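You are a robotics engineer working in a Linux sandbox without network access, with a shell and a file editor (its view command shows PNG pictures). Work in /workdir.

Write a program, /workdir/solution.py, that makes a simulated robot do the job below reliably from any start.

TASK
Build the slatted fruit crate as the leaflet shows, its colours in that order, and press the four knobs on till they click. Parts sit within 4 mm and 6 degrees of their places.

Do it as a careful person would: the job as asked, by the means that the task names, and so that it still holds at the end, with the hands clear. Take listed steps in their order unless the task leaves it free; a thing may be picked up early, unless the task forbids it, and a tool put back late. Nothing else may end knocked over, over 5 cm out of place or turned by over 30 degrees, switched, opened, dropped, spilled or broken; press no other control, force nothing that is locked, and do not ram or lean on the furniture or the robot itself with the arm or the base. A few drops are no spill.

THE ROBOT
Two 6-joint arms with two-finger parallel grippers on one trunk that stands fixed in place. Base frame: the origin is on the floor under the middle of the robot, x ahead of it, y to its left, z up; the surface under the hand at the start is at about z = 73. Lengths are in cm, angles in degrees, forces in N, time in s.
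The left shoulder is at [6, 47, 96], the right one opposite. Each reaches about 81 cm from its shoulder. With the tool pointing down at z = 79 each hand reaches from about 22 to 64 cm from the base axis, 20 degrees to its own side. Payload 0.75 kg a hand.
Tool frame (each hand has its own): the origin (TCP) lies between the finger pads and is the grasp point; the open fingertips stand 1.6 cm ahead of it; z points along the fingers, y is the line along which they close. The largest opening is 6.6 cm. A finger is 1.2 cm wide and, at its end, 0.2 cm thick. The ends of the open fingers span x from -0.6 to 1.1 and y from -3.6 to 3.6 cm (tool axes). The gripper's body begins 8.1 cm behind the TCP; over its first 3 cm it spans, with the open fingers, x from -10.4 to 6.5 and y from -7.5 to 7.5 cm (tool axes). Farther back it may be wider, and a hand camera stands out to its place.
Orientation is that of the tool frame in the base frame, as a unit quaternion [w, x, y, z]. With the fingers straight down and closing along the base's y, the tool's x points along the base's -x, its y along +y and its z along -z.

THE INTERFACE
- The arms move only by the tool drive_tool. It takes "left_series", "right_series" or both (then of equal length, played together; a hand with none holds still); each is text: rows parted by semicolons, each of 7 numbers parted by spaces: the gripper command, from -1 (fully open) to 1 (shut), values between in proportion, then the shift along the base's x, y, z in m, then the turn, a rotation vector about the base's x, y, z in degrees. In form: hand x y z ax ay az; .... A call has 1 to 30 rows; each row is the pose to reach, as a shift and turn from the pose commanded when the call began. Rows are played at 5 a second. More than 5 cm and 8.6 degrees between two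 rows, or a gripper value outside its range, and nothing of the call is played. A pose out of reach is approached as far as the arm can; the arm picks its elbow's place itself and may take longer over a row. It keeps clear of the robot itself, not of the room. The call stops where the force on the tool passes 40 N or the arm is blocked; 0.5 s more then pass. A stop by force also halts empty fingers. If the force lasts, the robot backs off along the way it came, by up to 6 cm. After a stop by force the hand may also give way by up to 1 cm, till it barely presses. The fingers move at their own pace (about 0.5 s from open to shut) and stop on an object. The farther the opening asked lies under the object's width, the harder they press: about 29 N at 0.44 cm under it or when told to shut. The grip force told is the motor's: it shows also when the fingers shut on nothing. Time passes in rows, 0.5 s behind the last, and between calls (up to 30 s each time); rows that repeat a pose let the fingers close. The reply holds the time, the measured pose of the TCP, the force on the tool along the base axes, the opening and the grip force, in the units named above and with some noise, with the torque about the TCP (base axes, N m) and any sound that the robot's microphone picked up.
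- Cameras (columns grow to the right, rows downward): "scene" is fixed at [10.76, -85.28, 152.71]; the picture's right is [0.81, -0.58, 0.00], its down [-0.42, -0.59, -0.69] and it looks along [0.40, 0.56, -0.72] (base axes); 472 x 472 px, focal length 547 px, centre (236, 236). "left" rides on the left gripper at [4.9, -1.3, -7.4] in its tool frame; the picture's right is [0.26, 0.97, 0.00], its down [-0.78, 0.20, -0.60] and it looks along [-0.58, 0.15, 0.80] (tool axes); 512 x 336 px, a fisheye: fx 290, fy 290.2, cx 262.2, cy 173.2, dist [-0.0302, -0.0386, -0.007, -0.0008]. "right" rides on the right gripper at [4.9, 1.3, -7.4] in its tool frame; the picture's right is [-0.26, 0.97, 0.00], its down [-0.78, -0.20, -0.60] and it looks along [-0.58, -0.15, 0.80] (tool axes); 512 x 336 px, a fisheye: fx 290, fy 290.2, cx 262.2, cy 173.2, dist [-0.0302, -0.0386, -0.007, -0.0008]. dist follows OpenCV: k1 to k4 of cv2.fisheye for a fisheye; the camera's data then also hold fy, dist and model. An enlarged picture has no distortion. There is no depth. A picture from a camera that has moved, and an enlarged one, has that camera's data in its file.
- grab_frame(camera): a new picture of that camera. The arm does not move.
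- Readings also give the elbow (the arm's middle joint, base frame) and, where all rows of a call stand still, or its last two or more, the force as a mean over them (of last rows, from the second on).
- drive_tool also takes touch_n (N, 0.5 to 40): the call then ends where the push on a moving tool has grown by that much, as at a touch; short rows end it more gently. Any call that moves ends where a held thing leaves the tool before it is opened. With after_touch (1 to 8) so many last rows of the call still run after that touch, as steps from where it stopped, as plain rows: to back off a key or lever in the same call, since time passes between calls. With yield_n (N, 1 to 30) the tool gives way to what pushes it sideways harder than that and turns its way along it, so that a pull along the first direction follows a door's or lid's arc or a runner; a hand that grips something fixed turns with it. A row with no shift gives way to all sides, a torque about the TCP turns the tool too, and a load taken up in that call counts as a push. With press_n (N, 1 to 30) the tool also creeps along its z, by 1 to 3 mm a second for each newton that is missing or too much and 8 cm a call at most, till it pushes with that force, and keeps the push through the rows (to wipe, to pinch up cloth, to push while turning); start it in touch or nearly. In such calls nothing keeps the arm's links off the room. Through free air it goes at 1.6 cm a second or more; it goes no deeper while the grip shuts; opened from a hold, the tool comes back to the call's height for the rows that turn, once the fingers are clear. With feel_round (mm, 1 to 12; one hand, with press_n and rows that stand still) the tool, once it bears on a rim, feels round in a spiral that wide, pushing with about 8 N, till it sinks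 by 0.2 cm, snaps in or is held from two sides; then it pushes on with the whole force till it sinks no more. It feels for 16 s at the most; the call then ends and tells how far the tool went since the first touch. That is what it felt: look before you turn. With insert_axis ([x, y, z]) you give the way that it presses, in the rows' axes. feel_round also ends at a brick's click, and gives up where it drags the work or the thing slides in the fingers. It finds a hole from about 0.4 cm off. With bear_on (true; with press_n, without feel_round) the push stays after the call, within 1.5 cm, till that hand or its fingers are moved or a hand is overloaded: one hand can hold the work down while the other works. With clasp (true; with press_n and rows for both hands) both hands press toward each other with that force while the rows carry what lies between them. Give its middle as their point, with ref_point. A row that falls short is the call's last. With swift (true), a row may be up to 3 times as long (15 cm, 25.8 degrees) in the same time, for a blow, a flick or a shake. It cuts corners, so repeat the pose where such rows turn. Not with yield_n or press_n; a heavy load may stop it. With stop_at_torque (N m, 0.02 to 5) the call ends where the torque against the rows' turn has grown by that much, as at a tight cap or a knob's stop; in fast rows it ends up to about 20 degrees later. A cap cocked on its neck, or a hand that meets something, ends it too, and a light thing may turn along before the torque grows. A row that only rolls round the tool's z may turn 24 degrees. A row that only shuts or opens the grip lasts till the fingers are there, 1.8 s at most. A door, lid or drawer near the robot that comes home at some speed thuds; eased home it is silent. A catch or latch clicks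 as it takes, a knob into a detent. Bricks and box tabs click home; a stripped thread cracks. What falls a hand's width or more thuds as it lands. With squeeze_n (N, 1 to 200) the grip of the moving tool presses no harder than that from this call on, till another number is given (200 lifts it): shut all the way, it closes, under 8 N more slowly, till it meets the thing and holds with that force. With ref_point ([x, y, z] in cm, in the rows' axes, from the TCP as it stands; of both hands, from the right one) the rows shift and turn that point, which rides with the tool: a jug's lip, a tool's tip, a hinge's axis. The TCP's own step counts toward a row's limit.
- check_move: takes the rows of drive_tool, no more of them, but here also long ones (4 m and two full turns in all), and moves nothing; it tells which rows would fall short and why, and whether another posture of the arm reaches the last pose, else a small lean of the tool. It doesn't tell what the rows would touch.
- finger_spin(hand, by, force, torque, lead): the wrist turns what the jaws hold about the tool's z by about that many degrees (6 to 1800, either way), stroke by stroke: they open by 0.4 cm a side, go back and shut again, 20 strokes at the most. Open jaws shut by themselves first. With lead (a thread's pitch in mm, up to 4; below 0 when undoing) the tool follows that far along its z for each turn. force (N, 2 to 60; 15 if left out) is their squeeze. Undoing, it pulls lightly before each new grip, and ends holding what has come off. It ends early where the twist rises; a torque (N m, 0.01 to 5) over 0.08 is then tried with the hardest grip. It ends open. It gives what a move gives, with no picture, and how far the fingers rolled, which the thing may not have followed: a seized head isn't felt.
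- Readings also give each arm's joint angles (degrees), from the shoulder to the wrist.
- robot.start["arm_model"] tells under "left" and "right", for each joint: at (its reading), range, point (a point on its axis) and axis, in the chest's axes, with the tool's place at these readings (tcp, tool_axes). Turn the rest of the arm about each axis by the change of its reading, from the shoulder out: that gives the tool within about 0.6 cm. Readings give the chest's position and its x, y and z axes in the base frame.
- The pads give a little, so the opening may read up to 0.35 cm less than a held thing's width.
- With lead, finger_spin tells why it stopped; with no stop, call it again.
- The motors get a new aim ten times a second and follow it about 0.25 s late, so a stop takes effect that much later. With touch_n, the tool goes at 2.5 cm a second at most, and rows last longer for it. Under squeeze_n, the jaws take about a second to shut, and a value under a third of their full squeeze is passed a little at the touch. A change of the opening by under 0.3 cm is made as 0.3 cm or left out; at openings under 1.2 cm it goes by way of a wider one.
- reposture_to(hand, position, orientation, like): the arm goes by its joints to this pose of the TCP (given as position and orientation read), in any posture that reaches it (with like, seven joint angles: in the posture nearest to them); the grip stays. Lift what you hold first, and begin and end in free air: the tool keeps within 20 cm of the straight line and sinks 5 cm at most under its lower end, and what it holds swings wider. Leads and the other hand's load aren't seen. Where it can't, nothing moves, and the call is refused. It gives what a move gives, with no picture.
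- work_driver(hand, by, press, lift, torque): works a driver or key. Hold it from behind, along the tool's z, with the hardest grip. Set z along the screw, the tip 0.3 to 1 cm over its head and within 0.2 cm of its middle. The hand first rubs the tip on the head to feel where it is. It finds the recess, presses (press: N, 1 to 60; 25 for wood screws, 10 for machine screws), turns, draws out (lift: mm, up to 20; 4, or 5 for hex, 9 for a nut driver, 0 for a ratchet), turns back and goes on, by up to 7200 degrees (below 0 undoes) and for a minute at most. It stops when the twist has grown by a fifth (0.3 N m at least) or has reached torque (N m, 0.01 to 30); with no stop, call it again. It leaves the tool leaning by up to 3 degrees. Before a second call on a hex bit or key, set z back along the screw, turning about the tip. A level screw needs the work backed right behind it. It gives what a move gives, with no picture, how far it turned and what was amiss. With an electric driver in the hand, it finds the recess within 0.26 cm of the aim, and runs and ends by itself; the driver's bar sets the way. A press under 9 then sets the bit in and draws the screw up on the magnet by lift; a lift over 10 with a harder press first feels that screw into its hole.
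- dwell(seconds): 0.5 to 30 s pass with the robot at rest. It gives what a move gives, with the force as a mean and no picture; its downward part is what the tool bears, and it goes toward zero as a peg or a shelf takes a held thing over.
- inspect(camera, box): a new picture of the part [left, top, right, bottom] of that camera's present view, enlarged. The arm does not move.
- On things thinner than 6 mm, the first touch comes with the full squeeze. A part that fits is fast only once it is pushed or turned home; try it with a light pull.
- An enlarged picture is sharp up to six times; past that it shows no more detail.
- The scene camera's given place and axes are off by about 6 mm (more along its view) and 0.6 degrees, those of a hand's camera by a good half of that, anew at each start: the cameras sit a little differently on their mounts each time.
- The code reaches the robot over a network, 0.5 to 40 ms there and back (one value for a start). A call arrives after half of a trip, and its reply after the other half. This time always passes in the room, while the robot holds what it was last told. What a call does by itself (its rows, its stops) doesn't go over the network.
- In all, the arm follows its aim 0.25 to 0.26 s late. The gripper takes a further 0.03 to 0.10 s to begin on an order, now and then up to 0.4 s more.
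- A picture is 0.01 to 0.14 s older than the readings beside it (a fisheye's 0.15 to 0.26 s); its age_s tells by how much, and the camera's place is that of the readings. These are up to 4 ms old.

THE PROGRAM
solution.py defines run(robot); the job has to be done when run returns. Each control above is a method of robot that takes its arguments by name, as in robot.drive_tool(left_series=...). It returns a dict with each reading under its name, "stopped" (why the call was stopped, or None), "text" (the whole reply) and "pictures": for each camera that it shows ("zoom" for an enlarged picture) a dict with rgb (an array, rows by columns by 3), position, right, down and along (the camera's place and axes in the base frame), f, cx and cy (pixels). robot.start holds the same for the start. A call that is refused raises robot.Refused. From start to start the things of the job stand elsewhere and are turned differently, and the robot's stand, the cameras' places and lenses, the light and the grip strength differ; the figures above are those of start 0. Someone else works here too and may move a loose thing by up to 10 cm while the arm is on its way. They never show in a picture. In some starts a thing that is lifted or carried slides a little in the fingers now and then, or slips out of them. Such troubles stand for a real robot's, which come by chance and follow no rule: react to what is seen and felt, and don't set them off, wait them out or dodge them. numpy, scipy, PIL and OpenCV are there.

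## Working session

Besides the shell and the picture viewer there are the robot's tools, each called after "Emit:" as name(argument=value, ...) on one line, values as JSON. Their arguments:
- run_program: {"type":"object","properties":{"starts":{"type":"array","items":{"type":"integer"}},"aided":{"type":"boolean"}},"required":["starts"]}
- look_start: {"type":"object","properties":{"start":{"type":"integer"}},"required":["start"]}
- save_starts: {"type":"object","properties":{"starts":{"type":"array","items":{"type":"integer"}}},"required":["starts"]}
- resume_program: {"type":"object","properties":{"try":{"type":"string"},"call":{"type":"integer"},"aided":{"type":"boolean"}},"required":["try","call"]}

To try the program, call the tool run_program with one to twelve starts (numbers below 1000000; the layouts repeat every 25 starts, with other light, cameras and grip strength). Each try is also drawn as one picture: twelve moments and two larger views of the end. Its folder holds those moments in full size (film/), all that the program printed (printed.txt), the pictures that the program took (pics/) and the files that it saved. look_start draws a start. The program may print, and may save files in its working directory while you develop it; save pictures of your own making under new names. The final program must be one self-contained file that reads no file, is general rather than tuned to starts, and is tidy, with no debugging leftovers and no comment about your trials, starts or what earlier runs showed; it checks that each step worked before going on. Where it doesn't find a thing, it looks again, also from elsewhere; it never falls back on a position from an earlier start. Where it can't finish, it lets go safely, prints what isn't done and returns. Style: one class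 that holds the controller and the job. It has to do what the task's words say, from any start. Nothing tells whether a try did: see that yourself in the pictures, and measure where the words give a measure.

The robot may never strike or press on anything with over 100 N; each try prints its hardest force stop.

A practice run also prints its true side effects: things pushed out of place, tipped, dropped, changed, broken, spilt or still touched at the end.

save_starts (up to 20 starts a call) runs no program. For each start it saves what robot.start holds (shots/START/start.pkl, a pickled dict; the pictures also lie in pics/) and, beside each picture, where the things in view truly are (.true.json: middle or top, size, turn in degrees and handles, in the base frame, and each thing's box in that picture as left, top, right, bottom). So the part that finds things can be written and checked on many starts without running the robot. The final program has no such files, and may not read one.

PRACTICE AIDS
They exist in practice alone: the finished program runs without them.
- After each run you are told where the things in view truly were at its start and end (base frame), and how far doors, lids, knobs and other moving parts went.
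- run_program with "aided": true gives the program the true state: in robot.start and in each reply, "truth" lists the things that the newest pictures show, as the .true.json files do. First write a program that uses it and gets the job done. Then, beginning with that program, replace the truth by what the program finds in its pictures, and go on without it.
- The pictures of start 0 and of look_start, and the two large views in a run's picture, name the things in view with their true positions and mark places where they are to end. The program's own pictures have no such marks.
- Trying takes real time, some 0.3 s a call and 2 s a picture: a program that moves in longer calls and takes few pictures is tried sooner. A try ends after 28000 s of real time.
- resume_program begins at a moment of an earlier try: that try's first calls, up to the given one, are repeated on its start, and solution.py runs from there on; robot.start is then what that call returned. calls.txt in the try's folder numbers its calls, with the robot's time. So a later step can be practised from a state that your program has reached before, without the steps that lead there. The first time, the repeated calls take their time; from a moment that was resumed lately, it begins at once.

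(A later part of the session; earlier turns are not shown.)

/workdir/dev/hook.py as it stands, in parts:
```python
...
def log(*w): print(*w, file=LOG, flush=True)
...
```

Emit:
run_program(starts=[2,3,8,9])

```text
start 2: the program ran to its end; ended at 1506 s after 1329 calls; force stops 8, the hardest at 41 N; side effects: none; picture: runs/013_start2/film.png
truly, at the start (base frame, cm): crate floor middle [46.7, -15.0, 80.5], turned -90.0 degrees; short slat middle [33.3, -31.8, 74.6], turned 0.0 degrees; short slat middle [33.3, -37.4, 74.6], turned 0.0 degrees; long blue slat middle [56.2, 11.3, 74.6], turned -90.0 degrees; long blue slat middle [39.4, 11.2, 74.6], turned -90.0 degrees; short slat middle [33.3, -43.0, 74.6], turned 0.0 degrees; short slat middle [33.3, -48.6, 74.6], turned 0.0 degrees; long yellow slat middle [43.8, 19.1, 74.6], turned -94.0 degrees; long yellow slat middle [28.2, 11.2, 74.6], turned -90.0 degrees; short slat middle [35.1, -56.2, 73.7], turned -5.0 degrees; short slat middle [63.2, -14.2, 73.7], turned 88.0 degrees; long pink slat middle [50.6, 11.2, 74.6], turned -90.0 degrees; long pink slat middle [33.8, 11.2, 74.6], turned -90.0 degrees; handle slat middle [51.3, -42.9, 76.3], turned 0.0 degrees; handle slat middle [55.2, -51.5, 76.3], turned 148.0 degrees; crate knob middle [36.1, -25.2, 75.0], turned 162.0 degrees
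truly, at the end (base frame, cm): crate floor middle [38.0, -24.5, 80.5], turned -96.0 degrees; short slat middle [39.0, -14.8, 76.7], turned 174.0 degrees; short slat middle [37.0, -34.2, 76.7], turned 174.0 degrees; long blue slat middle [31.2, -23.8, 78.1], turned -96.0 degrees; long blue slat middle [44.7, -25.2, 78.1], turned -96.0 degrees; short slat middle [36.8, -34.2, 79.5], turned -6.0 degrees; short slat middle [39.0, -14.8, 79.5], turned 174.0 degrees; long yellow slat middle [31.2, -23.8, 80.9], turned -96.0 degrees; long yellow slat middle [44.7, -25.2, 80.9], turned -96.0 degrees; short slat middle [35.1, -56.3, 73.7], turned -5.0 degrees; short slat middle [63.2, -14.2, 73.7], turned 88.0 degrees; long pink slat middle [50.7, 10.9, 74.6], turned -90.0 degrees; long pink slat middle [33.9, 10.9, 74.6], turned -90.0 degrees; handle slat middle [51.6, -43.3, 76.3], turned 0.0 degrees; handle slat middle [55.5, -51.9, 76.3], turned 148.0 degrees; crate knob middle [44.6, -51.9, 75.0], turned 115.0 degrees
Setback: the blue long part is not where it should be
Setback: the wood crate part is not where it should be
Setback: the fingers missed the wood short part
Setback: the right arm stopped: stopped in row 1 (right hand): the force on the tool passed its limit at 40 N (the readings are from after the stop); the commanded pose is now the measured one
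Setback: the right arm stopped: stopped in row 1 (right hand): the force on the tool passed its limit at 40 N (the readings are from after the stop); the commanded pose is now the measured one
Setback: the right arm stopped: stopped in row 1 (right hand): the force on the tool passed its limit at 40 N (the readings are from after the stop); the commanded pose is now the measured one
Setback: the right arm stopped: stopped in row 1 (right hand): the force on the tool passed its limit at 41 N (the readings are from after the stop); the commanded pose is now the measured one
Setback: the right arm stopped: stopped in row 1 (right hand): the force on the tool passed its limit at 41 N (the readings are from after the stop); the commanded pose is now the measured one
Setback: the right arm stopped: stopped in row 1 (right hand): the force on the tool passed its limit at 40 N (the readings are from after the stop); the commanded pose is now the measured one
Setback: the fingers missed the wood short part
Setback: the right arm stopped: stopped in row 1 (right hand): the force on the tool passed its limit at 40 N (the readings are from after the stop); the commanded pose is now the measured one
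Setback: the right arm stopped: stopped in row 1 (right hand): the force on the tool passed its limit at 40 N (the readings are from after the stop); the commanded pose is now the measured one
built 8 [1329 t1506] real 1657

start 3: the program ran to its end; ended at 1080 s after 916 calls; force stops 0; side effects: none; picture: runs/013_start3/film.png
truly, at the start (base frame, cm): crate floor middle [50.7, -15.8, 80.5], turned -91.0 degrees; short slat middle [36.6, -25.1, 74.6], turned -84.0 degrees; short slat middle [37.9, -36.2, 74.6], turned 178.0 degrees; long blue slat middle [63.8, 21.0, 74.6], turned -76.0 degrees; long blue slat middle [43.9, 10.6, 74.6], turned -91.0 degrees; short slat middle [35.5, -51.8, 74.6], turned -94.0 degrees; short slat middle [48.0, -55.4, 74.4], turned -175.0 degrees; long yellow slat middle [49.5, 10.5, 74.6], turned -91.0 degrees; long yellow slat middle [32.7, 10.8, 74.6], turned -91.0 degrees; short slat middle [55.3, -35.7, 74.6], turned -152.0 degrees; short slat middle [65.4, -11.2, 74.1], turned -90.0 degrees; long pink slat middle [55.1, 10.3, 74.6], turned -91.0 degrees; long pink slat middle [38.3, 10.7, 74.6], turned -91.0 degrees; handle slat middle [58.5, -44.8, 76.3], turned -4.0 degrees; handle slat middle [54.4, -49.5, 76.3], turned -1.0 degrees; crate knob middle [32.3, -8.8, 75.0], turned 135.0 degrees
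truly, at the end (base frame, cm): crate floor middle [59.1, -55.3, 82.5], turned -153.0 degrees; short slat middle [67.1, -49.3, 79.1], turned 117.0 degrees; short slat middle [37.9, -37.2, 74.6], turned 170.0 degrees; long blue slat middle [55.9, -49.0, 83.5], turned 27.0 degrees; long blue slat middle [62.1, -61.7, 75.7], turned -165.0 degrees; short slat middle [35.5, -51.8, 74.6], turned -94.0 degrees; short slat middle [48.0, -55.5, 74.3], turned -175.0 degrees; long yellow slat middle [49.7, 10.5, 74.6], turned -91.0 degrees; long yellow slat middle [32.9, 10.9, 74.6], turned -91.0 degrees; short slat middle [49.7, -58.2, 79.1], turned 117.0 degrees; short slat middle [65.5, -11.2, 74.1], turned -91.0 degrees; long pink slat middle [55.3, 10.4, 74.6], turned -91.0 degrees; long pink slat middle [38.5, 10.8, 74.6], turned -91.0 degrees; handle slat middle [58.5, -44.6, 76.3], turned -3.0 degrees; handle slat middle [53.6, -47.9, 76.3], turned 4.0 degrees; crate knob middle [38.6, -40.8, 75.0], turned 45.0 degrees
Setback: the blue long part is not where it should be
Setback: the wood crate part is not where it should be
Setback: the blue long part is not where it should be
Setback: the blue long part is not where it should be
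Setback: the blue long part is not where it should be
Setback: the crate floor is not in view
Setback: the crate floor is not in view
Setback: the crate floor is not in view
Setback: the crate floor is not in view
Setback: the crate floor is not in view
Setback: the crate floor is not in view
Setback: the crate floor is not in view
built 3 [916 t1080] real 1082

start 8: the program ran to its end; ended at 1714 s after 1492 calls; force stops 0; side effects: none; picture: runs/013_start8/film.png
truly, at the start (base frame, cm): crate floor middle [60.2, -6.0, 80.5], turned 7.0 degrees; short slat middle [43.5, -24.9, 74.6], turned -1.0 degrees; short slat middle [43.2, -29.0, 74.6], turned -2.0 degrees; long blue slat middle [67.5, 19.0, 74.6], turned -92.0 degrees; long blue slat middle [51.0, 29.4, 74.6], turned 94.0 degrees; short slat middle [38.9, -35.0, 74.6], turned 8.0 degrees; short slat middle [42.9, -40.2, 74.6], turned -2.0 degrees; long yellow slat middle [56.3, 19.3, 74.6], turned -92.0 degrees; long yellow slat middle [39.5, 19.7, 74.6], turned -92.0 degrees; short slat middle [64.8, -21.8, 74.6], turned 157.0 degrees; short slat middle [61.2, -29.5, 74.6], turned -2.0 degrees; long pink slat middle [61.9, 19.1, 74.6], turned -92.0 degrees; long pink slat middle [45.1, 19.5, 74.6], turned -92.0 degrees; handle slat middle [54.6, -45.1, 76.3], turned -8.0 degrees; handle slat middle [60.9, -40.7, 76.3], turned -2.0 degrees; crate knob middle [35.5, 15.0, 75.0], turned 93.0 degrees
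truly, at the end (base frame, cm): crate floor middle [42.7, -21.7, 80.5], turned 85.0 degrees; short slat middle [41.8, -31.5, 79.5], turned -5.0 degrees; short slat middle [43.6, -12.0, 76.7], turned 175.0 degrees; long blue slat middle [49.5, -22.4, 78.1], turned 85.0 degrees; long blue slat middle [36.0, -21.1, 78.1], turned -95.0 degrees; short slat middle [43.6, -12.0, 79.5], turned 175.0 degrees; short slat middle [41.9, -31.5, 76.7], turned -5.0 degrees; long yellow slat middle [56.3, 19.2, 74.6], turned -92.0 degrees; long yellow slat middle [40.1, 19.8, 74.6], turned -91.0 degrees; short slat middle [65.7, -25.0, 74.6], turned -167.0 degrees; short slat middle [50.2, -54.5, 73.7], turned 0.0 degrees; long pink slat middle [61.9, 19.1, 74.6], turned -92.0 degrees; long pink slat middle [45.1, 19.5, 74.6], turned -92.0 degrees; handle slat middle [54.6, -45.1, 76.3], turned -8.0 degrees; handle slat middle [60.9, -40.7, 76.3], turned -2.0 degrees; crate knob middle [35.5, 15.0, 75.0], turned 93.0 degrees
Setback: the red knob part is not where it should be
Setback: the red knob part is not where it should be
Setback: the red knob part is not where it should be
Setback: the red knob part is not where it should be
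Setback: the red knob part is not where it should be
Setback: the right arm stopped: stopped in row 16 (right hand): the held thing left the tool; the commanded pose is now the measured one
Setback: the red knob part is not where it should be
Setback: the red knob part is not where it should be
Setback: the red knob part is not where it should be
Setback: the fingers did not get round the crate floor's beam
Setback: the fingers missed the blue long part
Setback: the left arm stopped: stopped in row 4 (left hand): the held thing left the tool; the commanded pose is now the measured one
built 6 [1492 t1714] real 1582

start 9: the program ran to its end; ended at 2089 s after 1926 calls; force stops 0; side effects: crate knob4 on the floor; picture: runs/013_start9/film.png
truly, at the start (base frame, cm): crate floor middle [52.2, -13.6, 80.5], turned -89.0 degrees; short slat middle [39.7, -28.6, 74.6], turned 6.0 degrees; short slat middle [38.9, -36.1, 74.6], turned 1.0 degrees; long blue slat middle [61.1, 20.3, 74.6], turned -82.0 degrees; long blue slat middle [44.6, 12.6, 74.6], turned -89.0 degrees; short slat middle [39.0, -41.7, 74.6], turned 1.0 degrees; short slat middle [38.1, -50.5, 74.6], turned 174.0 degrees; long yellow slat middle [51.1, 16.1, 74.6], turned -89.0 degrees; long yellow slat middle [33.4, 12.4, 74.6], turned -89.0 degrees; short slat middle [63.3, -15.3, 74.6], turned 89.0 degrees; short slat middle [64.6, -54.2, 74.1], turned 2.0 degrees; long pink slat middle [55.8, 12.7, 74.6], turned -89.0 degrees; long pink slat middle [40.2, 6.7, 74.6], turned 94.0 degrees; handle slat middle [63.2, -41.9, 76.3], turned 5.0 degrees; handle slat middle [57.0, -47.1, 76.3], turned 1.0 degrees; crate knob middle [39.8, -15.2, 75.0], turned 53.0 degrees
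truly, at the end (base frame, cm): crate floor middle [36.4, -23.4, 80.5], turned -85.0 degrees; short slat middle [37.2, -33.1, 76.7], turned 5.0 degrees; short slat middle [35.7, -13.6, 76.7], turned -176.0 degrees; long blue slat middle [29.7, -23.9, 78.1], turned -85.0 degrees; long blue slat middle [43.2, -22.7, 78.1], turned 95.0 degrees; short slat middle [37.2, -33.1, 79.5], turned 5.0 degrees; short slat middle [35.7, -13.6, 79.5], turned -175.0 degrees; long yellow slat middle [29.7, -23.9, 80.9], turned -85.0 degrees; long yellow slat middle [43.2, -22.8, 80.9], turned -85.0 degrees; short slat middle [35.7, -13.5, 82.3], turned -175.0 degrees; short slat middle [37.2, -33.1, 82.3], turned 5.0 degrees; long pink slat middle [29.7, -23.9, 83.7], turned -85.0 degrees; long pink slat middle [43.2, -22.7, 83.7], turned 95.0 degrees; handle slat middle [35.6, -13.5, 86.8], turned -175.0 degrees; handle slat middle [37.2, -33.1, 86.8], turned 5.0 degrees; crate knob middle [44.0, -32.6, 87.1], turned 104.0 degrees
Setback: the fingers missed the blue long part
Setback: the fingers missed the pink long part
Setback: the wood crate part is not where it should be
Setback: the wood crate part is not where it should be
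Setback: the teal handle part is not down in its place
Setback: the red knob part is not down in its place
Setback: the red knob part is not down in its place
Setback: the red knob part is not where it should be
Setback: the red knob part is not down in its place
Setback: no red knob part can be reached
Setback: no red knob part can be reached
Setback: no red knob part can be reached
built 17 [1926 t2089] real 2690
```

```bash
cd /workdir && cat > dev/sb.py <<'E'
# sb.py run [n] [which...]: the lines before each setback
import sys,glob
L=open(glob.glob(f'/workdir/runs/{sys.argv[1]}*/log.txt')[0]).read().split('\n'); n=int(sys.argv[2]) if len(sys.argv)>2 else 3
W=[int(a) for a in sys.argv[3:]]; k=0
for i,l in enumerate(L):
    if 'SETBACK' in l:
        if not W or k in W:
            last=next((x for x in L[i::-1] if x.startswith('[') and 'SETBACK' not in x),'')
            print(f'--{k} L{i+1}',last[:130])
            for x in L[max(0,i-n):i+1]: print(' '.join(x.split())[:150])
        k+=1
E
python dev/sb.py 013_start2 5 0 1 2 3; python dev/sb.py 013_start3 7 0 1 2
```

```text
--0 L303 [327 t342] pick right long blue [38.3   4.33 74.53] roll -2 z [ 0.  0. -1.] off -6.0 cost 0.8
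fit#69 long loose q 0.96 n 88 d [ 0.33 0.2 -0.07 -1.98 -0.15 0.68]
[327 t342] pick right long blue [38.3 4.33 74.53] roll -2 z [ 0. 0. -1.] off -6.0 cost 0.8
lead z 108.00 err [ 0.34 -0.19 1.26] [-0.98 -1.95 -0.58] lag [-0.26 -0.98 1.82 0.59 -1.34 -0.63] F [ 8. -2.8 4.8]
lead z 81.25 err [-0.68 -0.75 -0.95] [-1.42 1.3 0.18] lag [ 0.51 0.52 -0.86 -0.73 -1.22 0.68] F [-10.9 -16. 2. ]
fit#70 long loose q 0.02 n 120 d [ 0.04 -0.48 -0.01 0.07 0.02 -1.09]
[331] SETBACK the blue long part is not where it should be confirm<pick<build_in<complete<build<main<run<<module><_run_code<_run_
--1 L615 [564 t578] thread [0.  6.8 6.9]
lead z 83.48 err [-0.07 0.03 -0. ] [ 0.11 -0.18 -0.15] lag [-0.28 1.79 0.79 -0.75 -1.98 1.01] F [-0.4 3. 15.2]
lead z 82.27 err [-0.18 -0. -0.01] [-0.03 0.16 -0.07] lag [-0.4 1.91 0.56 -0.86 -2.01 0.9 ] F [-2.9 3.4 18.2]
grip 2.9 2.91 0.2
lead z 92.12 err [ 0.14 -0.48 -1.02] [-0.88 0.95 -0.64] lag [ 0.31 -1.18 -0.24 -0.64 -1.02 0.86] F [-1.2 0.6 -7.1]
fit#170 crate loose q 0.13 n 446 d [-0.62 0.37 0.01 0. -0. 2.88]
[598] SETBACK the wood crate part is not where it should be confirm<sight<check_seat<thread<build_in<complete<build<main<run<<modu
--2 L652 [681 t700] pick right short wood [ 35.23 -56.41  73.69] roll 0 z [ 0.  0. -1.] off 3.0 cost 2.6
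fit#171 short loose q 0.95 n 99 d [-0.07 -0.01 0.02 1.38 0.19 -0.08]
lead z 78.23 err [-0.32 0.22 -0.02] [ 0.51 0.15 -0.12] lag [ 1.04 2.07 -0.65 -2.05 -1.79 3.02] F [-5.4 1. 5.4]
lead z 76.83 err [-0.13 0.18 -0.17] [-0.05 0.27 -0.23] lag [ 0.68 1.8 -0.86 -1.72 -1.58 2.13] F [-8.1 1.8 4.4]
lead z 75.63 err [0.05 0.01 0.23] [-0.28 0.17 0.35] lag [ 0.06 2.21 -0.73 -1.04 -2.2 1.36] F [-10.3 4.2 16.5]
lead z 75.18 err [ 0.27 -0.11 0.63] [-0.19 -0.75 0.36] lag [ 0.14 3.52 -0.34 -1.03 -2.72 2.03] F [-8.8 2.3 37.1]
[688] SETBACK the fingers missed the wood short part pick<build_in<complete<build<main<run<<module><_run_code<_run_module_a
--3 L677 [737 t773] pick right short wood [ 35.24 -56.41  73.7 ] roll 0 z [ 0.  0. -1.] off 3.0 cost 5.6
fit#172 short loose q 0.94 n 97 d [-0.05 0.01 -0. 1.82 0.16 -0.09]
lead z 78.23 err [-0.37 0.16 -0.13] [ 0.49 0.55 -0.36] lag [ 0.4 1.84 -0.41 -1.43 -1.96 1.69] F [-5. 0.8 3.7]
lead z 76.83 err [-0.07 -0.01 -0.05] [ 0.02 -0.12 0.12] lag [ 0.51 1.86 -0.63 -1.52 -1.64 1.99] F [-6.1 0.4 5. ]
lead z 75.63 err [-0.02 0.04 0.22] [-0.09 -0.13 0.12] lag [ 0.4 2.39 -0.81 -1.45 -1.84 1.94] F [-10.1 2.2 17.1]
!reply {'stops so far': '1, the hardest at 40 N', 'stopped in row 1 (right hand)': 'the force on the tool passed its limit at 40 N (the readings are f
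[744] SETBACK the right arm stopped: stopped in row 1 (right hand): the force on the tool passed its limit at 40 N (the readings are from after the st
--0 L230 [247 t272] pick right long blue [43.74 10.55 74.6 ] roll 0 z [ 0.01  0.34 -0.94] off -6.5 cost 2.2
fit#50 long held q 0.11 n 92 d [0.08 0.04 0.07 0.44 3.29 0.69]
fit#51 long held q 0.23 n 98 d [ 0.56 -0.05 -0.09 0.37 -4.08 -0.72]
fit#52 long held q 0.10 n 107 d [-0.15 -0.04 0.01 0.07 -0.58 -0.13]
fit#53 long held q 0.09 n 107 d [-0.04 -0. 0. 0.19 0.7 0.26]
fit#54 long held q 0.10 n 95 d [ 0.32 -0.03 -0.04 -0.64 -1.37 0. ]
fit#55 long held q 0.07 n 112 d [0.08 0.01 0.06 0.32 2.18 0.3 ]
fit#56 long held q 0.10 n 77 d [ 0.76 -0.04 -0.07 -1.35 -1.68 -0.27]
[259] SETBACK the blue long part is not where it should be confirm<check_hold<pick<build_in<complete<build<main<run<<module><_run
--1 L331 [327 t369] thread [ 0.  -6.8  4.1]
fit#99 long held q 0.38 n 84 d [-0.26 -0.72 0.25 1.21 -1.7 -8.43]
fit#100 long held q 0.47 n 62 d [ 0.1 -0.6 0.02 -1.65 -4.83 -2.89]
fit#101 long held q 0.30 n 56 d [ 0.1 -0.28 0.05 -0.49 -4.01 -0.95]
fit#102 long held q 0.46 n 63 d [ 0.01 -0.67 0.58 1.27 -10.43 -2.91]
fit#103 long held q 0.46 n 42 d [ 0.19 0. -0.07 -1.62 -0.37 0.39]
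fit#104 long held q 0.08 n 81 d [ 0.21 0.05 -0.12 -0.63 -2.46 0.58]
fit#105 crate loose q 0.17 n 169 d [ 0.05 0.17 0.03 0.02 -0.01 0.09]
[346] SETBACK the wood crate part is not where it should be confirm<sight<engage<thread<build_in<complete<build<main<run<<module><
--2 L342 [348 t387] put [ 56.5 -21.5  74.6] yaw 90 roll 0
lead z 79.25 err [-0.14 0.29 1.1 ] [ 1.01 -0.07 0.03] lag [-0.13 0.36 0.06 -1.42 -2.12 0.64] F [-15.2 -6.9 2.9]
lead z 77.25 err [0.45 0.24 1.52] [ 0.25 -1.32 0.04] lag [-0.28 1.71 0.53 -1.1 -2.69 0.75] F [-15.5 -5.8 16.9]
lead z 76.25 err [0.71 0.29 1.63] [ 0.81 -2.37 0.15] lag [-0.34 3.62 0.55 -0.42 -1.76 0.46] F [ 3. 4.5 29.3]
lead z 75.85 err [0.69 0.3 1.92] [ 0.65 -1.86 0.26] lag [-0.39 4. 0.47 -0.17 -1.55 0.36] F [-18.1 -7. 34.4]
grip 3.4 3.29 0.0
lead z 83.31 err [-0.74 -0.73 -4.28] [-1.32 3.97 -0.34] lag [ 0.14 -2.36 1.01 -0.7 -1.43 0.72] F [-4.2 -1.4 -4.1]
fit#106 long loose q 0.22 n 93 d [ 0.12 0.35 -0. -0.06 -0. 5. ]
[356] SETBACK the blue long part is not where it should be confirm<put<lay_down<recover<build<main<run<<module><_run_code<_run_mo
```

View /workdir/runs/013_start3/film.png

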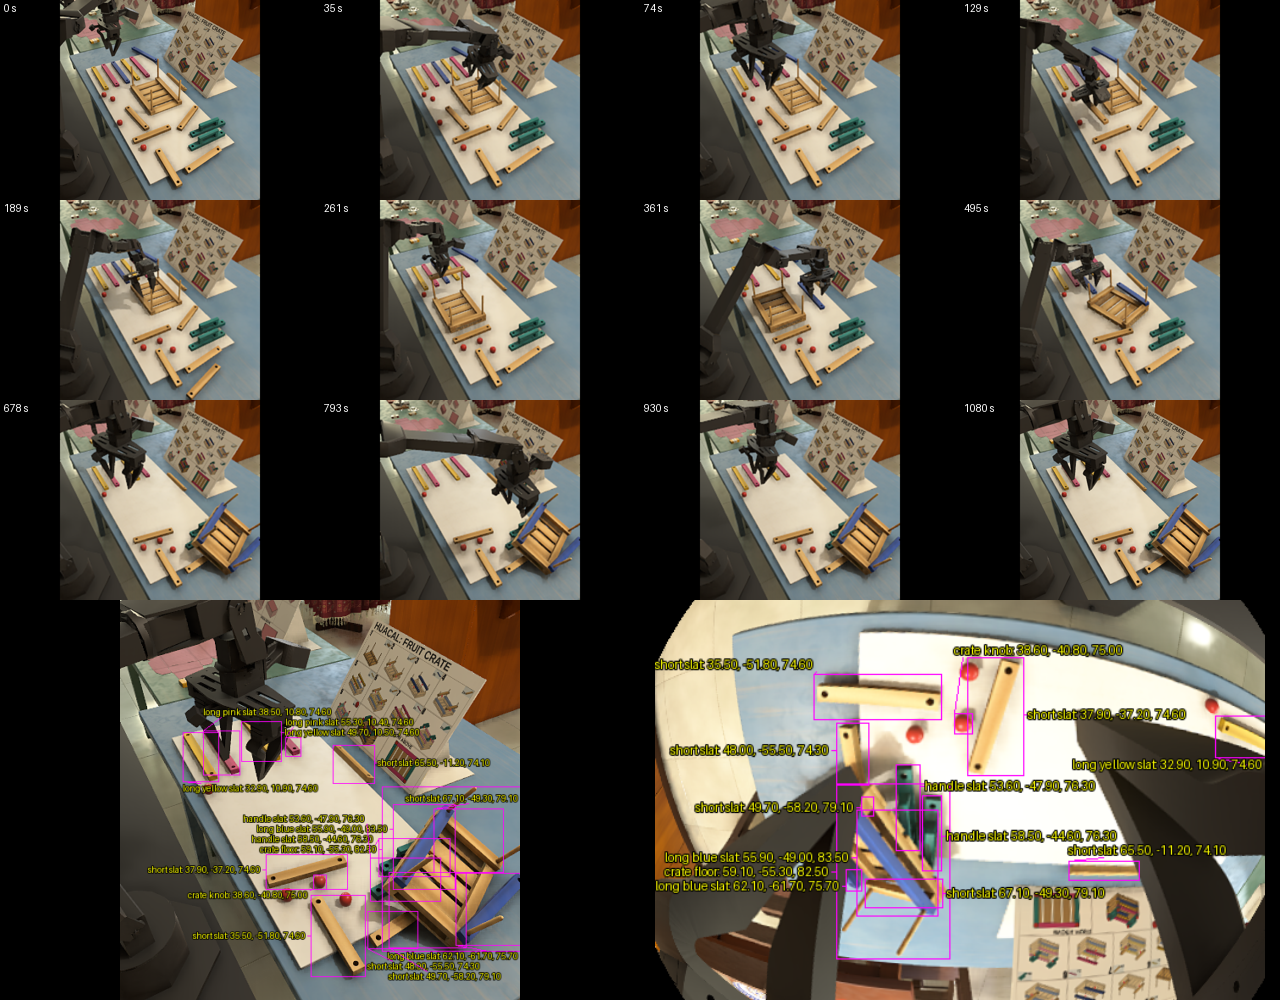

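```bash
cd /workdir; wc -l src/*.py; cat src/a_head.py src/b_arm.py
```

```text
  304 src/a_head.py
   95 src/b_arm.py
   72 src/c_move.py
  433 src/d_see.py
  186 src/e_plan.py
  222 src/f_hand.py
   62 src/g_job.py
   63 src/t_motion.py
 1437 total
"""Builds the slatted fruit crate.

Both arms and the scene camera are calibrated on the slats' holes, the table is mapped, the crate floor is drawn
within the right arm's upright reach, and that arm threads the slats on the posts and presses the knobs on.
Whatever lies too far or on its side is first laid ready. Lengths are in cm, angles in radians, poses 4 x 4."""
import itertools
from types import SimpleNamespace as Record

import cv2
import numpy as np
from scipy.optimize import least_squares
from scipy.spatial import ConvexHull
from scipy.spatial.transform import Rotation

RAD = np.pi / 180
DOWN = np.diag([-1.0, 1.0, -1.0])
UP = np.array([0.0, 0.0, 1.0])
TABLE, MAT = 73.0, 73.9
MAT_HALF = np.array([17.75, 38.75])
POST_X, POST_Y, POST_TOP, FIRST_SEAT, THICK = 9.8, 6.8, 13.2, 2.0, 1.4
POSTS = np.array([[x, y, 0] for x in (-POST_X, POST_X) for y in (-POST_Y, POST_Y)])
HOLE = {"short": POST_Y, "long": POST_X, "handle": POST_Y, "knob": 0.0}
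OPEN, REACH = 6.6, 59.3
# For each joint: the range in use, the stretch at its ends that is shunned, and the slack that friction leaves.
LOW, HIGH = np.array([-100, -60, 34, -165, 15, -165]) * RAD, np.array([100, 67, 150, 165, 121, 165]) * RAD
SHUNNED = np.array([10, 10, 20, 20, 10, 20]) * RAD
SLACK = np.array([0.17, 0.8, 0.2, 0.12, 0.2, 0.12]) * RAD
TIP_CORNERS = np.array([[0.97, -3.34, 1.6], [0.97, 3.34, 1.6]])
LEAFLET = [("short", "wood"), ("long", "blue"), ("short", "wood"), ("long", "yellow"), ("short", "wood"),
           ("long", "pink"), ("handle", "teal")]
# Hue, its half width (degrees) and least saturation in the plane of log(R/G) and log(B/G).
HUES = {"red": (-6, 14, 0.42), "pink": (27, 17, 0.33), "blue": (110, 17, 0.35), "table": (143, 19, 0.09),
        "teal": (181, 16, 0.36), "yellow": (-81, 10, 0.58), "wood": (-68, 22, 0.2)}
# Where the hands look from: x, y, z, then yaw, pitch and roll in degrees.
VIEWPOINTS = {
    "right": [(30, -30, 102, 0, 10, 0), (28, -10, 102, 0, 0, 0), (42, -12, 99, 15, -12, 0), (40, -22, 98, 85, 0, 0),
              (45, -18, 97, 165, 0, 0), (48, -42, 99, 140, 0, 0), (42, -60, 98, 75, 0, -15), (44, -52, 99, 0, -10, 0),
              (30, -52, 100, 0, 10, 0), (44, -30, 95, 0, 0, 18), (42, -34, 98, -85, 0, 0), (38, -10, 98, -85, -15, 0),
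              (32, -28, 93, -20, 0, -18), (46, -38, 93, -130, 0, 0)],
    "left": [(28, 14, 102, 0, 5, 0), (40, 12, 98, -15, -12, 0), (42, 30, 98, -85, 0, 0), (47, 20, 97, -165, 0, 0),
             (38, 8, 98, 85, -15, 0), (42, 24, 95, 0, 0, 18), (32, 18, 93, 10, 0, -18), (36, 14, 99, -80, -15, 0),
             (45, 28, 94, 130, 0, 0)]}
CELL = 1 / 3
GRID = np.stack(np.meshgrid(np.arange(14, 92, CELL), np.arange(-82, 52, CELL), indexing="ij"), -1)


class Setback(Exception):
    """A step did not work and has to be tried anew."""


def turn(vector):
    vector = np.asarray(vector, float)
    return Rotation.from_rotvec(vector.reshape(-1, 3)).as_matrix().reshape(vector.shape + (3,))


def turn_of(matrix):
    return Rotation.from_matrix(matrix.reshape(-1, 3, 3)).as_rotvec().reshape(matrix.shape[:-1])


def about(axis, angle):
    """Rotation about x, y or z (0, 1, 2) by one angle or an array of them."""
    c, s = np.cos(angle), np.sin(angle)
    i, j = (axis + 1) % 3, (axis + 2) % 3
    matrix = np.zeros(np.shape(angle) + (3, 3))
    matrix[..., axis, axis] = 1
    matrix[..., i, i], matrix[..., i, j], matrix[..., j, i], matrix[..., j, j] = c, -s, s, c
    return matrix


def frame(rotation=np.eye(3), place=(0, 0, 0)):
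    pose = np.zeros(np.broadcast_shapes(np.shape(rotation)[:-2], np.shape(place)[:-1]) + (4, 4))
    pose[..., :3, :3], pose[..., :3, 3], pose[..., 3, 3] = rotation, place, 1
    return pose


def step_frame(step):
    return frame(turn(step[..., 3:]), step[..., :3])


def step_of(pose):
    return np.concatenate([pose[..., :3, 3], turn_of(pose[..., :3, :3])], -1)


def inverse(pose):
    back = np.swapaxes(pose[..., :3, :3], -1, -2)
    return frame(back, -(back @ pose[..., :3, 3:])[..., 0])


def carry(pose, points):
    """Points given in a pose's frame, in its parent's; many poses give one set each."""
    points = np.asarray(points, float)
    place = pose[..., :3, 3] if points.ndim == 1 or pose.ndim == 2 else pose[..., None, :3, 3]
    return points @ np.swapaxes(pose[..., :3, :3], -1, -2) + place


def shifted(pose, shift):
    return frame(pose[..., :3, :3], pose[..., :3, 3] + shift)


def length(vector):
    return np.linalg.norm(vector, axis=-1)


def unit(vector):
    return vector / (length(vector)[..., None] + 1e-12)


def wrap(angle, period=2 * np.pi):
    return (angle + period / 2) % period - period / 2


def yaw_of(pose):
    return np.arctan2(pose[..., 1, 0], pose[..., 0, 0])


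def combos(*choices):
    """Every combination of the choices, as one array for each of them."""
    return np.array(list(itertools.product(*choices)), float).T


def block(xs, ys, zs):
    return combos(xs, ys, zs).T


def lathe(profile, x=0.0, y=0.0):
    angle = np.arange(24) * np.pi / 12
    return np.vstack([np.c_[x + r * np.cos(angle), y + r * np.sin(angle), np.full(24, z)] for r, z in profile])


def planes_of(points):
    """Six outward planes round a convex piece: its faces if it has eight corners, else its bounding box."""
    if len(points) != 8:
        points = block(*zip(points.min(0), points.max(0)))
    planes = []
    for face in ((0, 1, 2), (4, 5, 6), (0, 1, 4), (2, 3, 6), (0, 2, 4), (1, 3, 5)):
        a, b, c = points[list(face)]
        normal = unit(np.cross(b - a, c - a))
        normal *= np.sign(normal @ (a - points.mean(0)))
        planes.append(np.r_[normal, -normal @ a])
    return np.array(planes)


def gap(planes, points):
    """How far each point lies outside each solid at least; below zero inside it."""
    return (np.tensordot(points, planes[..., :3], (-1, -1)) + planes[..., 3]).max(-1)


def entry(planes, eye, points):
    """Where the sight line to each point enters each solid: 0 at the eye, 1 at the point, infinite if never."""
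    start = planes[..., :3] @ eye + planes[..., 3]
    slope = np.tensordot(points - eye, planes[..., :3], (-1, -1)) + 1e-9
    cross = -start / slope
    near, far = np.where(slope < 0, cross, -np.inf).max(-1), np.where(slope > 0, cross, np.inf).min(-1)
    return np.where((near < far) & (far > 0), near, np.inf)


def shape_of(pieces, bores=()):
    """A thing made of convex pieces. Its edge samples hold place, direction, both faces' normals and outside."""
    edges, owners = [], []
    for number, points in enumerate(pieces):
        hull = ConvexHull(points)
        normals = hull.equations[:, :3]
        for face, others in enumerate(hull.neighbors):
            for corner, other in enumerate(others):
                if other > face and normals[face] @ normals[other] < 0.9999:
                    a, b = points[np.delete(hull.simplices[face], corner)]
                    count = int(np.ceil(length(b - a) / 0.55))
                    edges += [(a + (b - a) * (k + 0.5) / count, unit(b - a), normals[face], normals[other],
                               normals[face] + normals[other]) for k in range(count)]
                    owners += count * [number]
    cloud = np.unique(np.round(np.array(edges)[:, 0] / 0.2), axis=0) * 0.2
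    for x, z, side in bores:
        for inward in about(2, np.arange(16) * np.pi / 8)[..., 0]:
            edges.append(([x, 0, z] - 0.475 * inward, np.cross(UP, inward), side * UP, 0 * UP, inward))
            owners.append(0)
    return Record(edges=np.array(edges), owners=np.array(owners), cloud=cloud, pieces=pieces, corners=np.vstack(pieces),
                  planes=np.array([planes_of(points) for points in pieces]))


def slat_shape(post, extras=()):
    body = block((-post - 1.1, post + 1.1), (-1.1, 1.1), (-THICK / 2, THICK / 2))
    return shape_of([body, *extras], [(end * post, side * THICK / 2, side) for end in (-1, 1) for side in (-1, 1)])


SHAPES = {
    "short": slat_shape(POST_Y),
    "long": slat_shape(POST_X),
    "handle": slat_shape(POST_Y, [block((-4.5, 4.5), (-0.7, 0.7), (2.9, 4.1)),
                                  block((-4.2, -3.0), (-0.6, 0.6), (0.7, 2.9)),
                                  block((3.0, 4.2), (-0.6, 0.6), (0.7, 2.9))]),
    "knob": shape_of([lathe([(0.88, -1.1), (1.06, -0.83), (1.15, 0.1), (0.94, 0.75), (0.48, 1.05), (0.1, 1.1)])],
                     [(0, -1.1, -1)]),
    "crate": shape_of(
        [block((-10.9, 10.9), (y - 1.1, y + 1.1), (0.6, FIRST_SEAT)) for y in (-POST_Y, POST_Y)]
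        + [block((x - 1.8, x + 1.8), (-7.9, 7.9), (0, 0.6)) for x in np.linspace(-9.1, 9.1, 5)]
        + [lathe([(0.4, FIRST_SEAT), (0.4, POST_TOP - 0.5), (0.2, POST_TOP)], x, y)
           for x, y, _ in POSTS]),
}


def seats_of(layer):
    """Where the two slats of a layer belong in the crate's frame."""
    height = FIRST_SEAT + (layer + 0.5) * THICK
    if LEAFLET[layer][0] == "long":
        return [frame(place=[0, side * POST_Y, height]) for side in (-1, 1)]
    return [frame(about(2, np.pi / 2), [side * POST_X, 0, height]) for side in (-1, 1)]


STEPS = [Record(kind=kind, colour=colour, seats=seats_of(layer)) for layer, (kind, colour) in enumerate(LEAFLET)]
STEPS.append(Record(kind="knob", colour="red", seats=frame(place=POSTS + (FIRST_SEAT + len(LEAFLET) * THICK + 1.1) * UP)))


def finger(side, opening=0.0, hollow=0.0):
    """The corners of one finger in the tool frame; toward the palm its inner face falls back by the hollow."""
    return np.array([[(0.6, 3.0)[back] * across + (0.4, 0.1)[back],
                      side * (opening / 2 + ((0, hollow), (0.25, 2.4))[out][back]), (1.6, -7.0)[back]]
                     for across in (-1, 1) for out in (0, 1) for back in (0, 1)])


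def skin(corners, spacing):
    """Points all over the faces of a solid with eight corners."""
    counts = [int(length(corners[k] - corners[0]) / spacing) + 2 for k in (4, 2, 1)]
    shares = combos(*(np.linspace(0, 1, count) for count in counts)).T
    shares = shares[((shares == 0) | (shares == 1)).any(1), None]
    return np.where(block((0, 1), (0, 1), (0, 1)), shares, 1 - shares).prod(-1) @ corners


FINGER_SKIN = np.vstack([skin(finger(side), 0.8) for side in (-1, 1)])
FINGER_SIDE = np.repeat([[0, -0.5, 0], [0, 0.5, 0]], len(FINGER_SKIN) // 2, 0)
BODY = np.array([block((-2.2, 2.2), (-7.5, 7.5), (-11.2, -7.6)), block((-3.2, 6.6), (-3.4, 3.4), (-22.0, -7.4)),
                 block((-10.6, -3.2), (-2.6, 2.6), (-15.0, -7.6))])
BODY_SKIN = np.vstack([skin(corners, 1.4) for corners in BODY])


def pinching(rotation, point, depth):
    """The tool's pose with this point between the pads, that deep behind the fingertips."""
    return frame(rotation, point - 0.42 * rotation[..., 0] - (1.6 - np.asarray(depth))[..., None] * rotation[..., 2])


def roll_of(pose):
    return np.arctan2(pose[..., 2, 1], pose[..., 2, 2])


def lying(pose):
    return pose[..., 2, 2] < 0.57


def knob_pose(pose):
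    """A knob's pose without the turn about its bore: upright, or rolled about a level x axis."""
    x, y, z = pose[:3, 2]
    return frame(about(2, np.arctan2(x, -y)) @ about(0, np.arccos(z)) if lying(pose) else np.eye(3), pose[:3, 3])


def cells_of(points):
    index = np.rint((points[..., :2] - GRID[0, 0]) / CELL).astype(int)
    return np.clip(index[..., 0], 0, GRID.shape[0] - 1), np.clip(index[..., 1], 0, GRID.shape[1] - 1)


def depth_in(mask):
    return CELL * cv2.distanceTransform(np.uint8(mask), cv2.DIST_L2, 5)


def spine_of(kind):
    return np.outer(np.linspace(-1, 1, 11), [HOLE[kind], 0, 0])


def bent(angle, dist):
    square = angle * angle
    return angle * (1 + square * (dist[0] + square * (dist[1] + square * (dist[2] + square * dist[3]))))


def pixels(view, points):
    local = carry(inverse(view.pose), points)
    side = length(local[..., :2]) + 1e-9
    angle = np.minimum(np.arctan2(side, local[..., 2]), 1.35)
    radius = np.tan(angle) if view.dist is None else bent(angle, view.dist)
    return local[..., :2] * (radius / side)[..., None] * view.focal + view.centre


def rays(view, spots):
    flat = (spots - view.centre) / view.focal
    table = np.linspace(0, 1.35, 400)
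    angle = np.arctan(length(flat)) if view.dist is None else np.interp(length(flat), bent(table, view.dist), table)
    return np.concatenate([unit(flat) * np.sin(angle)[..., None], np.cos(angle)[..., None]], -1)


def on_level(pose, ray, height):
    way = ray @ pose[:3, :3].T
    return pose[:3, 3] + way * ((height - pose[2, 3]) / np.minimum(way[..., 2], -1e-3))[..., None]


def gripper_black(colours):
    return (colours.max(-1) < 80) & (np.ptp(colours, axis=-1) < 20)


def likeness(colours, name):
    logs = np.log(colours + 8)
    a, b = logs[..., 0] - logs[..., 1], logs[..., 2] - logs[..., 1]
    hue, width, least = HUES[name]
    off = wrap(np.arctan2(b, a) - hue * RAD) / (width * RAD)
    like = np.clip((np.hypot(a, b) / least - 0.7) / 0.6, 0, 1) / (1 + off ** 6)
    return like * (1 - likeness(colours, "yellow")) if name == "wood" else like


class CrateBuilder:
    def __init__(self, robot):
        self.robot = robot
        self.now = robot.start
        self.left, self.right = self.new_arm("left"), self.new_arm("right")
        self.scene_error = np.eye(4)
        self.balance = {}
        self.parts, self.crate = [], None
        self.mat, self.table = None, None
        self.floor = np.full(GRID.shape[:2], MAT, np.float32)
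        self.reserved = np.zeros(GRID.shape[:2], bool)
        self.botched = []

    # Arms

    def new_arm(self, hand):
        model = self.now["arm_model"][hand]
        point, tcp = np.array(model["point"]), np.array(model["tcp"])
        upper = point[3] - point[1]
        arm = Record(hand=hand, shoulder=point[1] + self.now["chest position"],
                     links=(length(upper), length(point[5] - point[3]), length(tcp - point[5])),
                     crook=np.arctan2(length(upper[:2]), upper[2]) - model["at"][1] * RAD,
                     errors=np.zeros(22), opening=OPEN, load=None, hold=None, source=None, parked=False,
                     aim=frame(DOWN, self.now[hand + "_position"]), lag=np.zeros(6), way=np.zeros(6))
        arm.mount = inverse(self.reading(arm)) @ self.camera_frame(self.now["pictures"][hand])
        return arm

    def reading(self, arm):
        w, x, y, z = self.now[arm.hand + "_orientation"]
        return frame(Rotation.from_quat([x, y, z, w]).as_matrix(), self.now[arm.hand + "_position"])

    @staticmethod
    def forward(arm, q):
        upper, fore, hand = arm.links
        base = about(2, q[..., 0])
        forearm = base @ about(1, q[..., 1] + q[..., 2])
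        tool = forearm @ about(2, q[..., 3]) @ about(1, q[..., 4]) @ about(2, q[..., 5])
        elbow = arm.shoulder + upper * (base @ about(1, q[..., 1] + arm.crook))[..., 2]
        return frame(tool, elbow + fore * forearm[..., 2] + hand * tool[..., 2])

    @staticmethod
    def joints(arm, pose):
        upper, fore, hand = arm.links
        wrist = pose[..., :3, 3] - hand * pose[..., :3, 2] - arm.shoulder
        bend = np.arccos(np.clip((length(wrist) ** 2 - upper ** 2 - fore ** 2) / (2 * upper * fore), -1, 1))
        swing = np.arctan2(wrist[..., 1], wrist[..., 0])
        lean = np.arctan2(length(wrist[..., :2]), wrist[..., 2])
        lean = lean - np.arctan2(fore * np.sin(bend), upper + fore * np.cos(bend))
        rest = np.swapaxes(about(2, swing) @ about(1, lean + bend), -1, -2) @ pose[..., :3, :3]
        return np.stack([swing, lean - arm.crook, bend + arm.crook, np.arctan2(rest[..., 1, 2], rest[..., 0, 2]),
                         np.arccos(np.clip(rest[..., 2, 2], -1, 1)),
                         np.arctan2(rest[..., 2, 1], -rest[..., 2, 0])], -1)

    @staticmethod
    def joint_errors(arm, q, errors):
        """How far the joints truly are from their readings: an offset each, and sag under the arm's weight."""
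        forearm = about(1, q[..., 1] + q[..., 2])
        wrist = forearm @ about(2, q[..., 3])
        tool = (wrist @ about(1, q[..., 4]))[..., 2]
        lever = np.cross(UP, tool)
        elbow = 3.7 * forearm[..., 0, 2] + 0.8 * tool[..., 0]
        loads = np.stack([0 * elbow, elbow + 6.7 * np.sin(q[..., 1] + arm.crook) - 5, elbow - 3,
                          (lever * forearm[..., 2]).sum(-1), (lever * wrist[..., 1]).sum(-1), 0 * elbow], -1)
        return errors[:6] + loads * np.r_[0, errors[18:22], 0]

    def true_tool(self, arm, q, errors=None):
        errors = arm.errors if errors is None else errors
        base = shifted(frame(turn(errors[15:18])), errors[12:15] + arm.shoulder) @ frame(place=-arm.shoulder)
        return base @ self.forward(arm, q + self.joint_errors(arm, q, errors))

    def true_joints(self, arm, pose):
        """The joint readings at which the tool truly has this pose."""
        base = shifted(frame(turn(arm.errors[15:18])), arm.errors[12:15] + arm.shoulder) @ frame(place=-arm.shoulder)
        q = self.joints(arm, inverse(base) @ pose)
        return q - self.joint_errors(arm, q - arm.errors[:6], arm.errors)

    def angles(self, arm):
        return self.joints(arm, self.reading(arm))

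    def tool(self, arm):
        return self.true_tool(arm, self.angles(arm))

    def strain(self, arm, poses):
        """Zero for easy poses, rising toward the joints' limits and infinite beyond them."""
        q = self.true_joints(arm, poses)
        room = np.minimum(q - LOW, HIGH - q) / SHUNNED
        return np.where(room.min(-1) > 0, np.clip(1 - room, 0, 1).sum(-1), np.inf)

    @staticmethod
    def raised(arm, pose, rise):
        """The pose that much higher, drawn toward the shoulder where it would be out of reach."""
        pose = shifted(pose, np.multiply.outer(rise, UP))
        wrist = pose[..., :3, 3] - arm.links[2] * pose[..., :3, 2] - arm.shoulder
        return shifted(pose, wrist * (np.minimum(1, (REACH + 0.2) / length(wrist)) - 1)[..., None])
```

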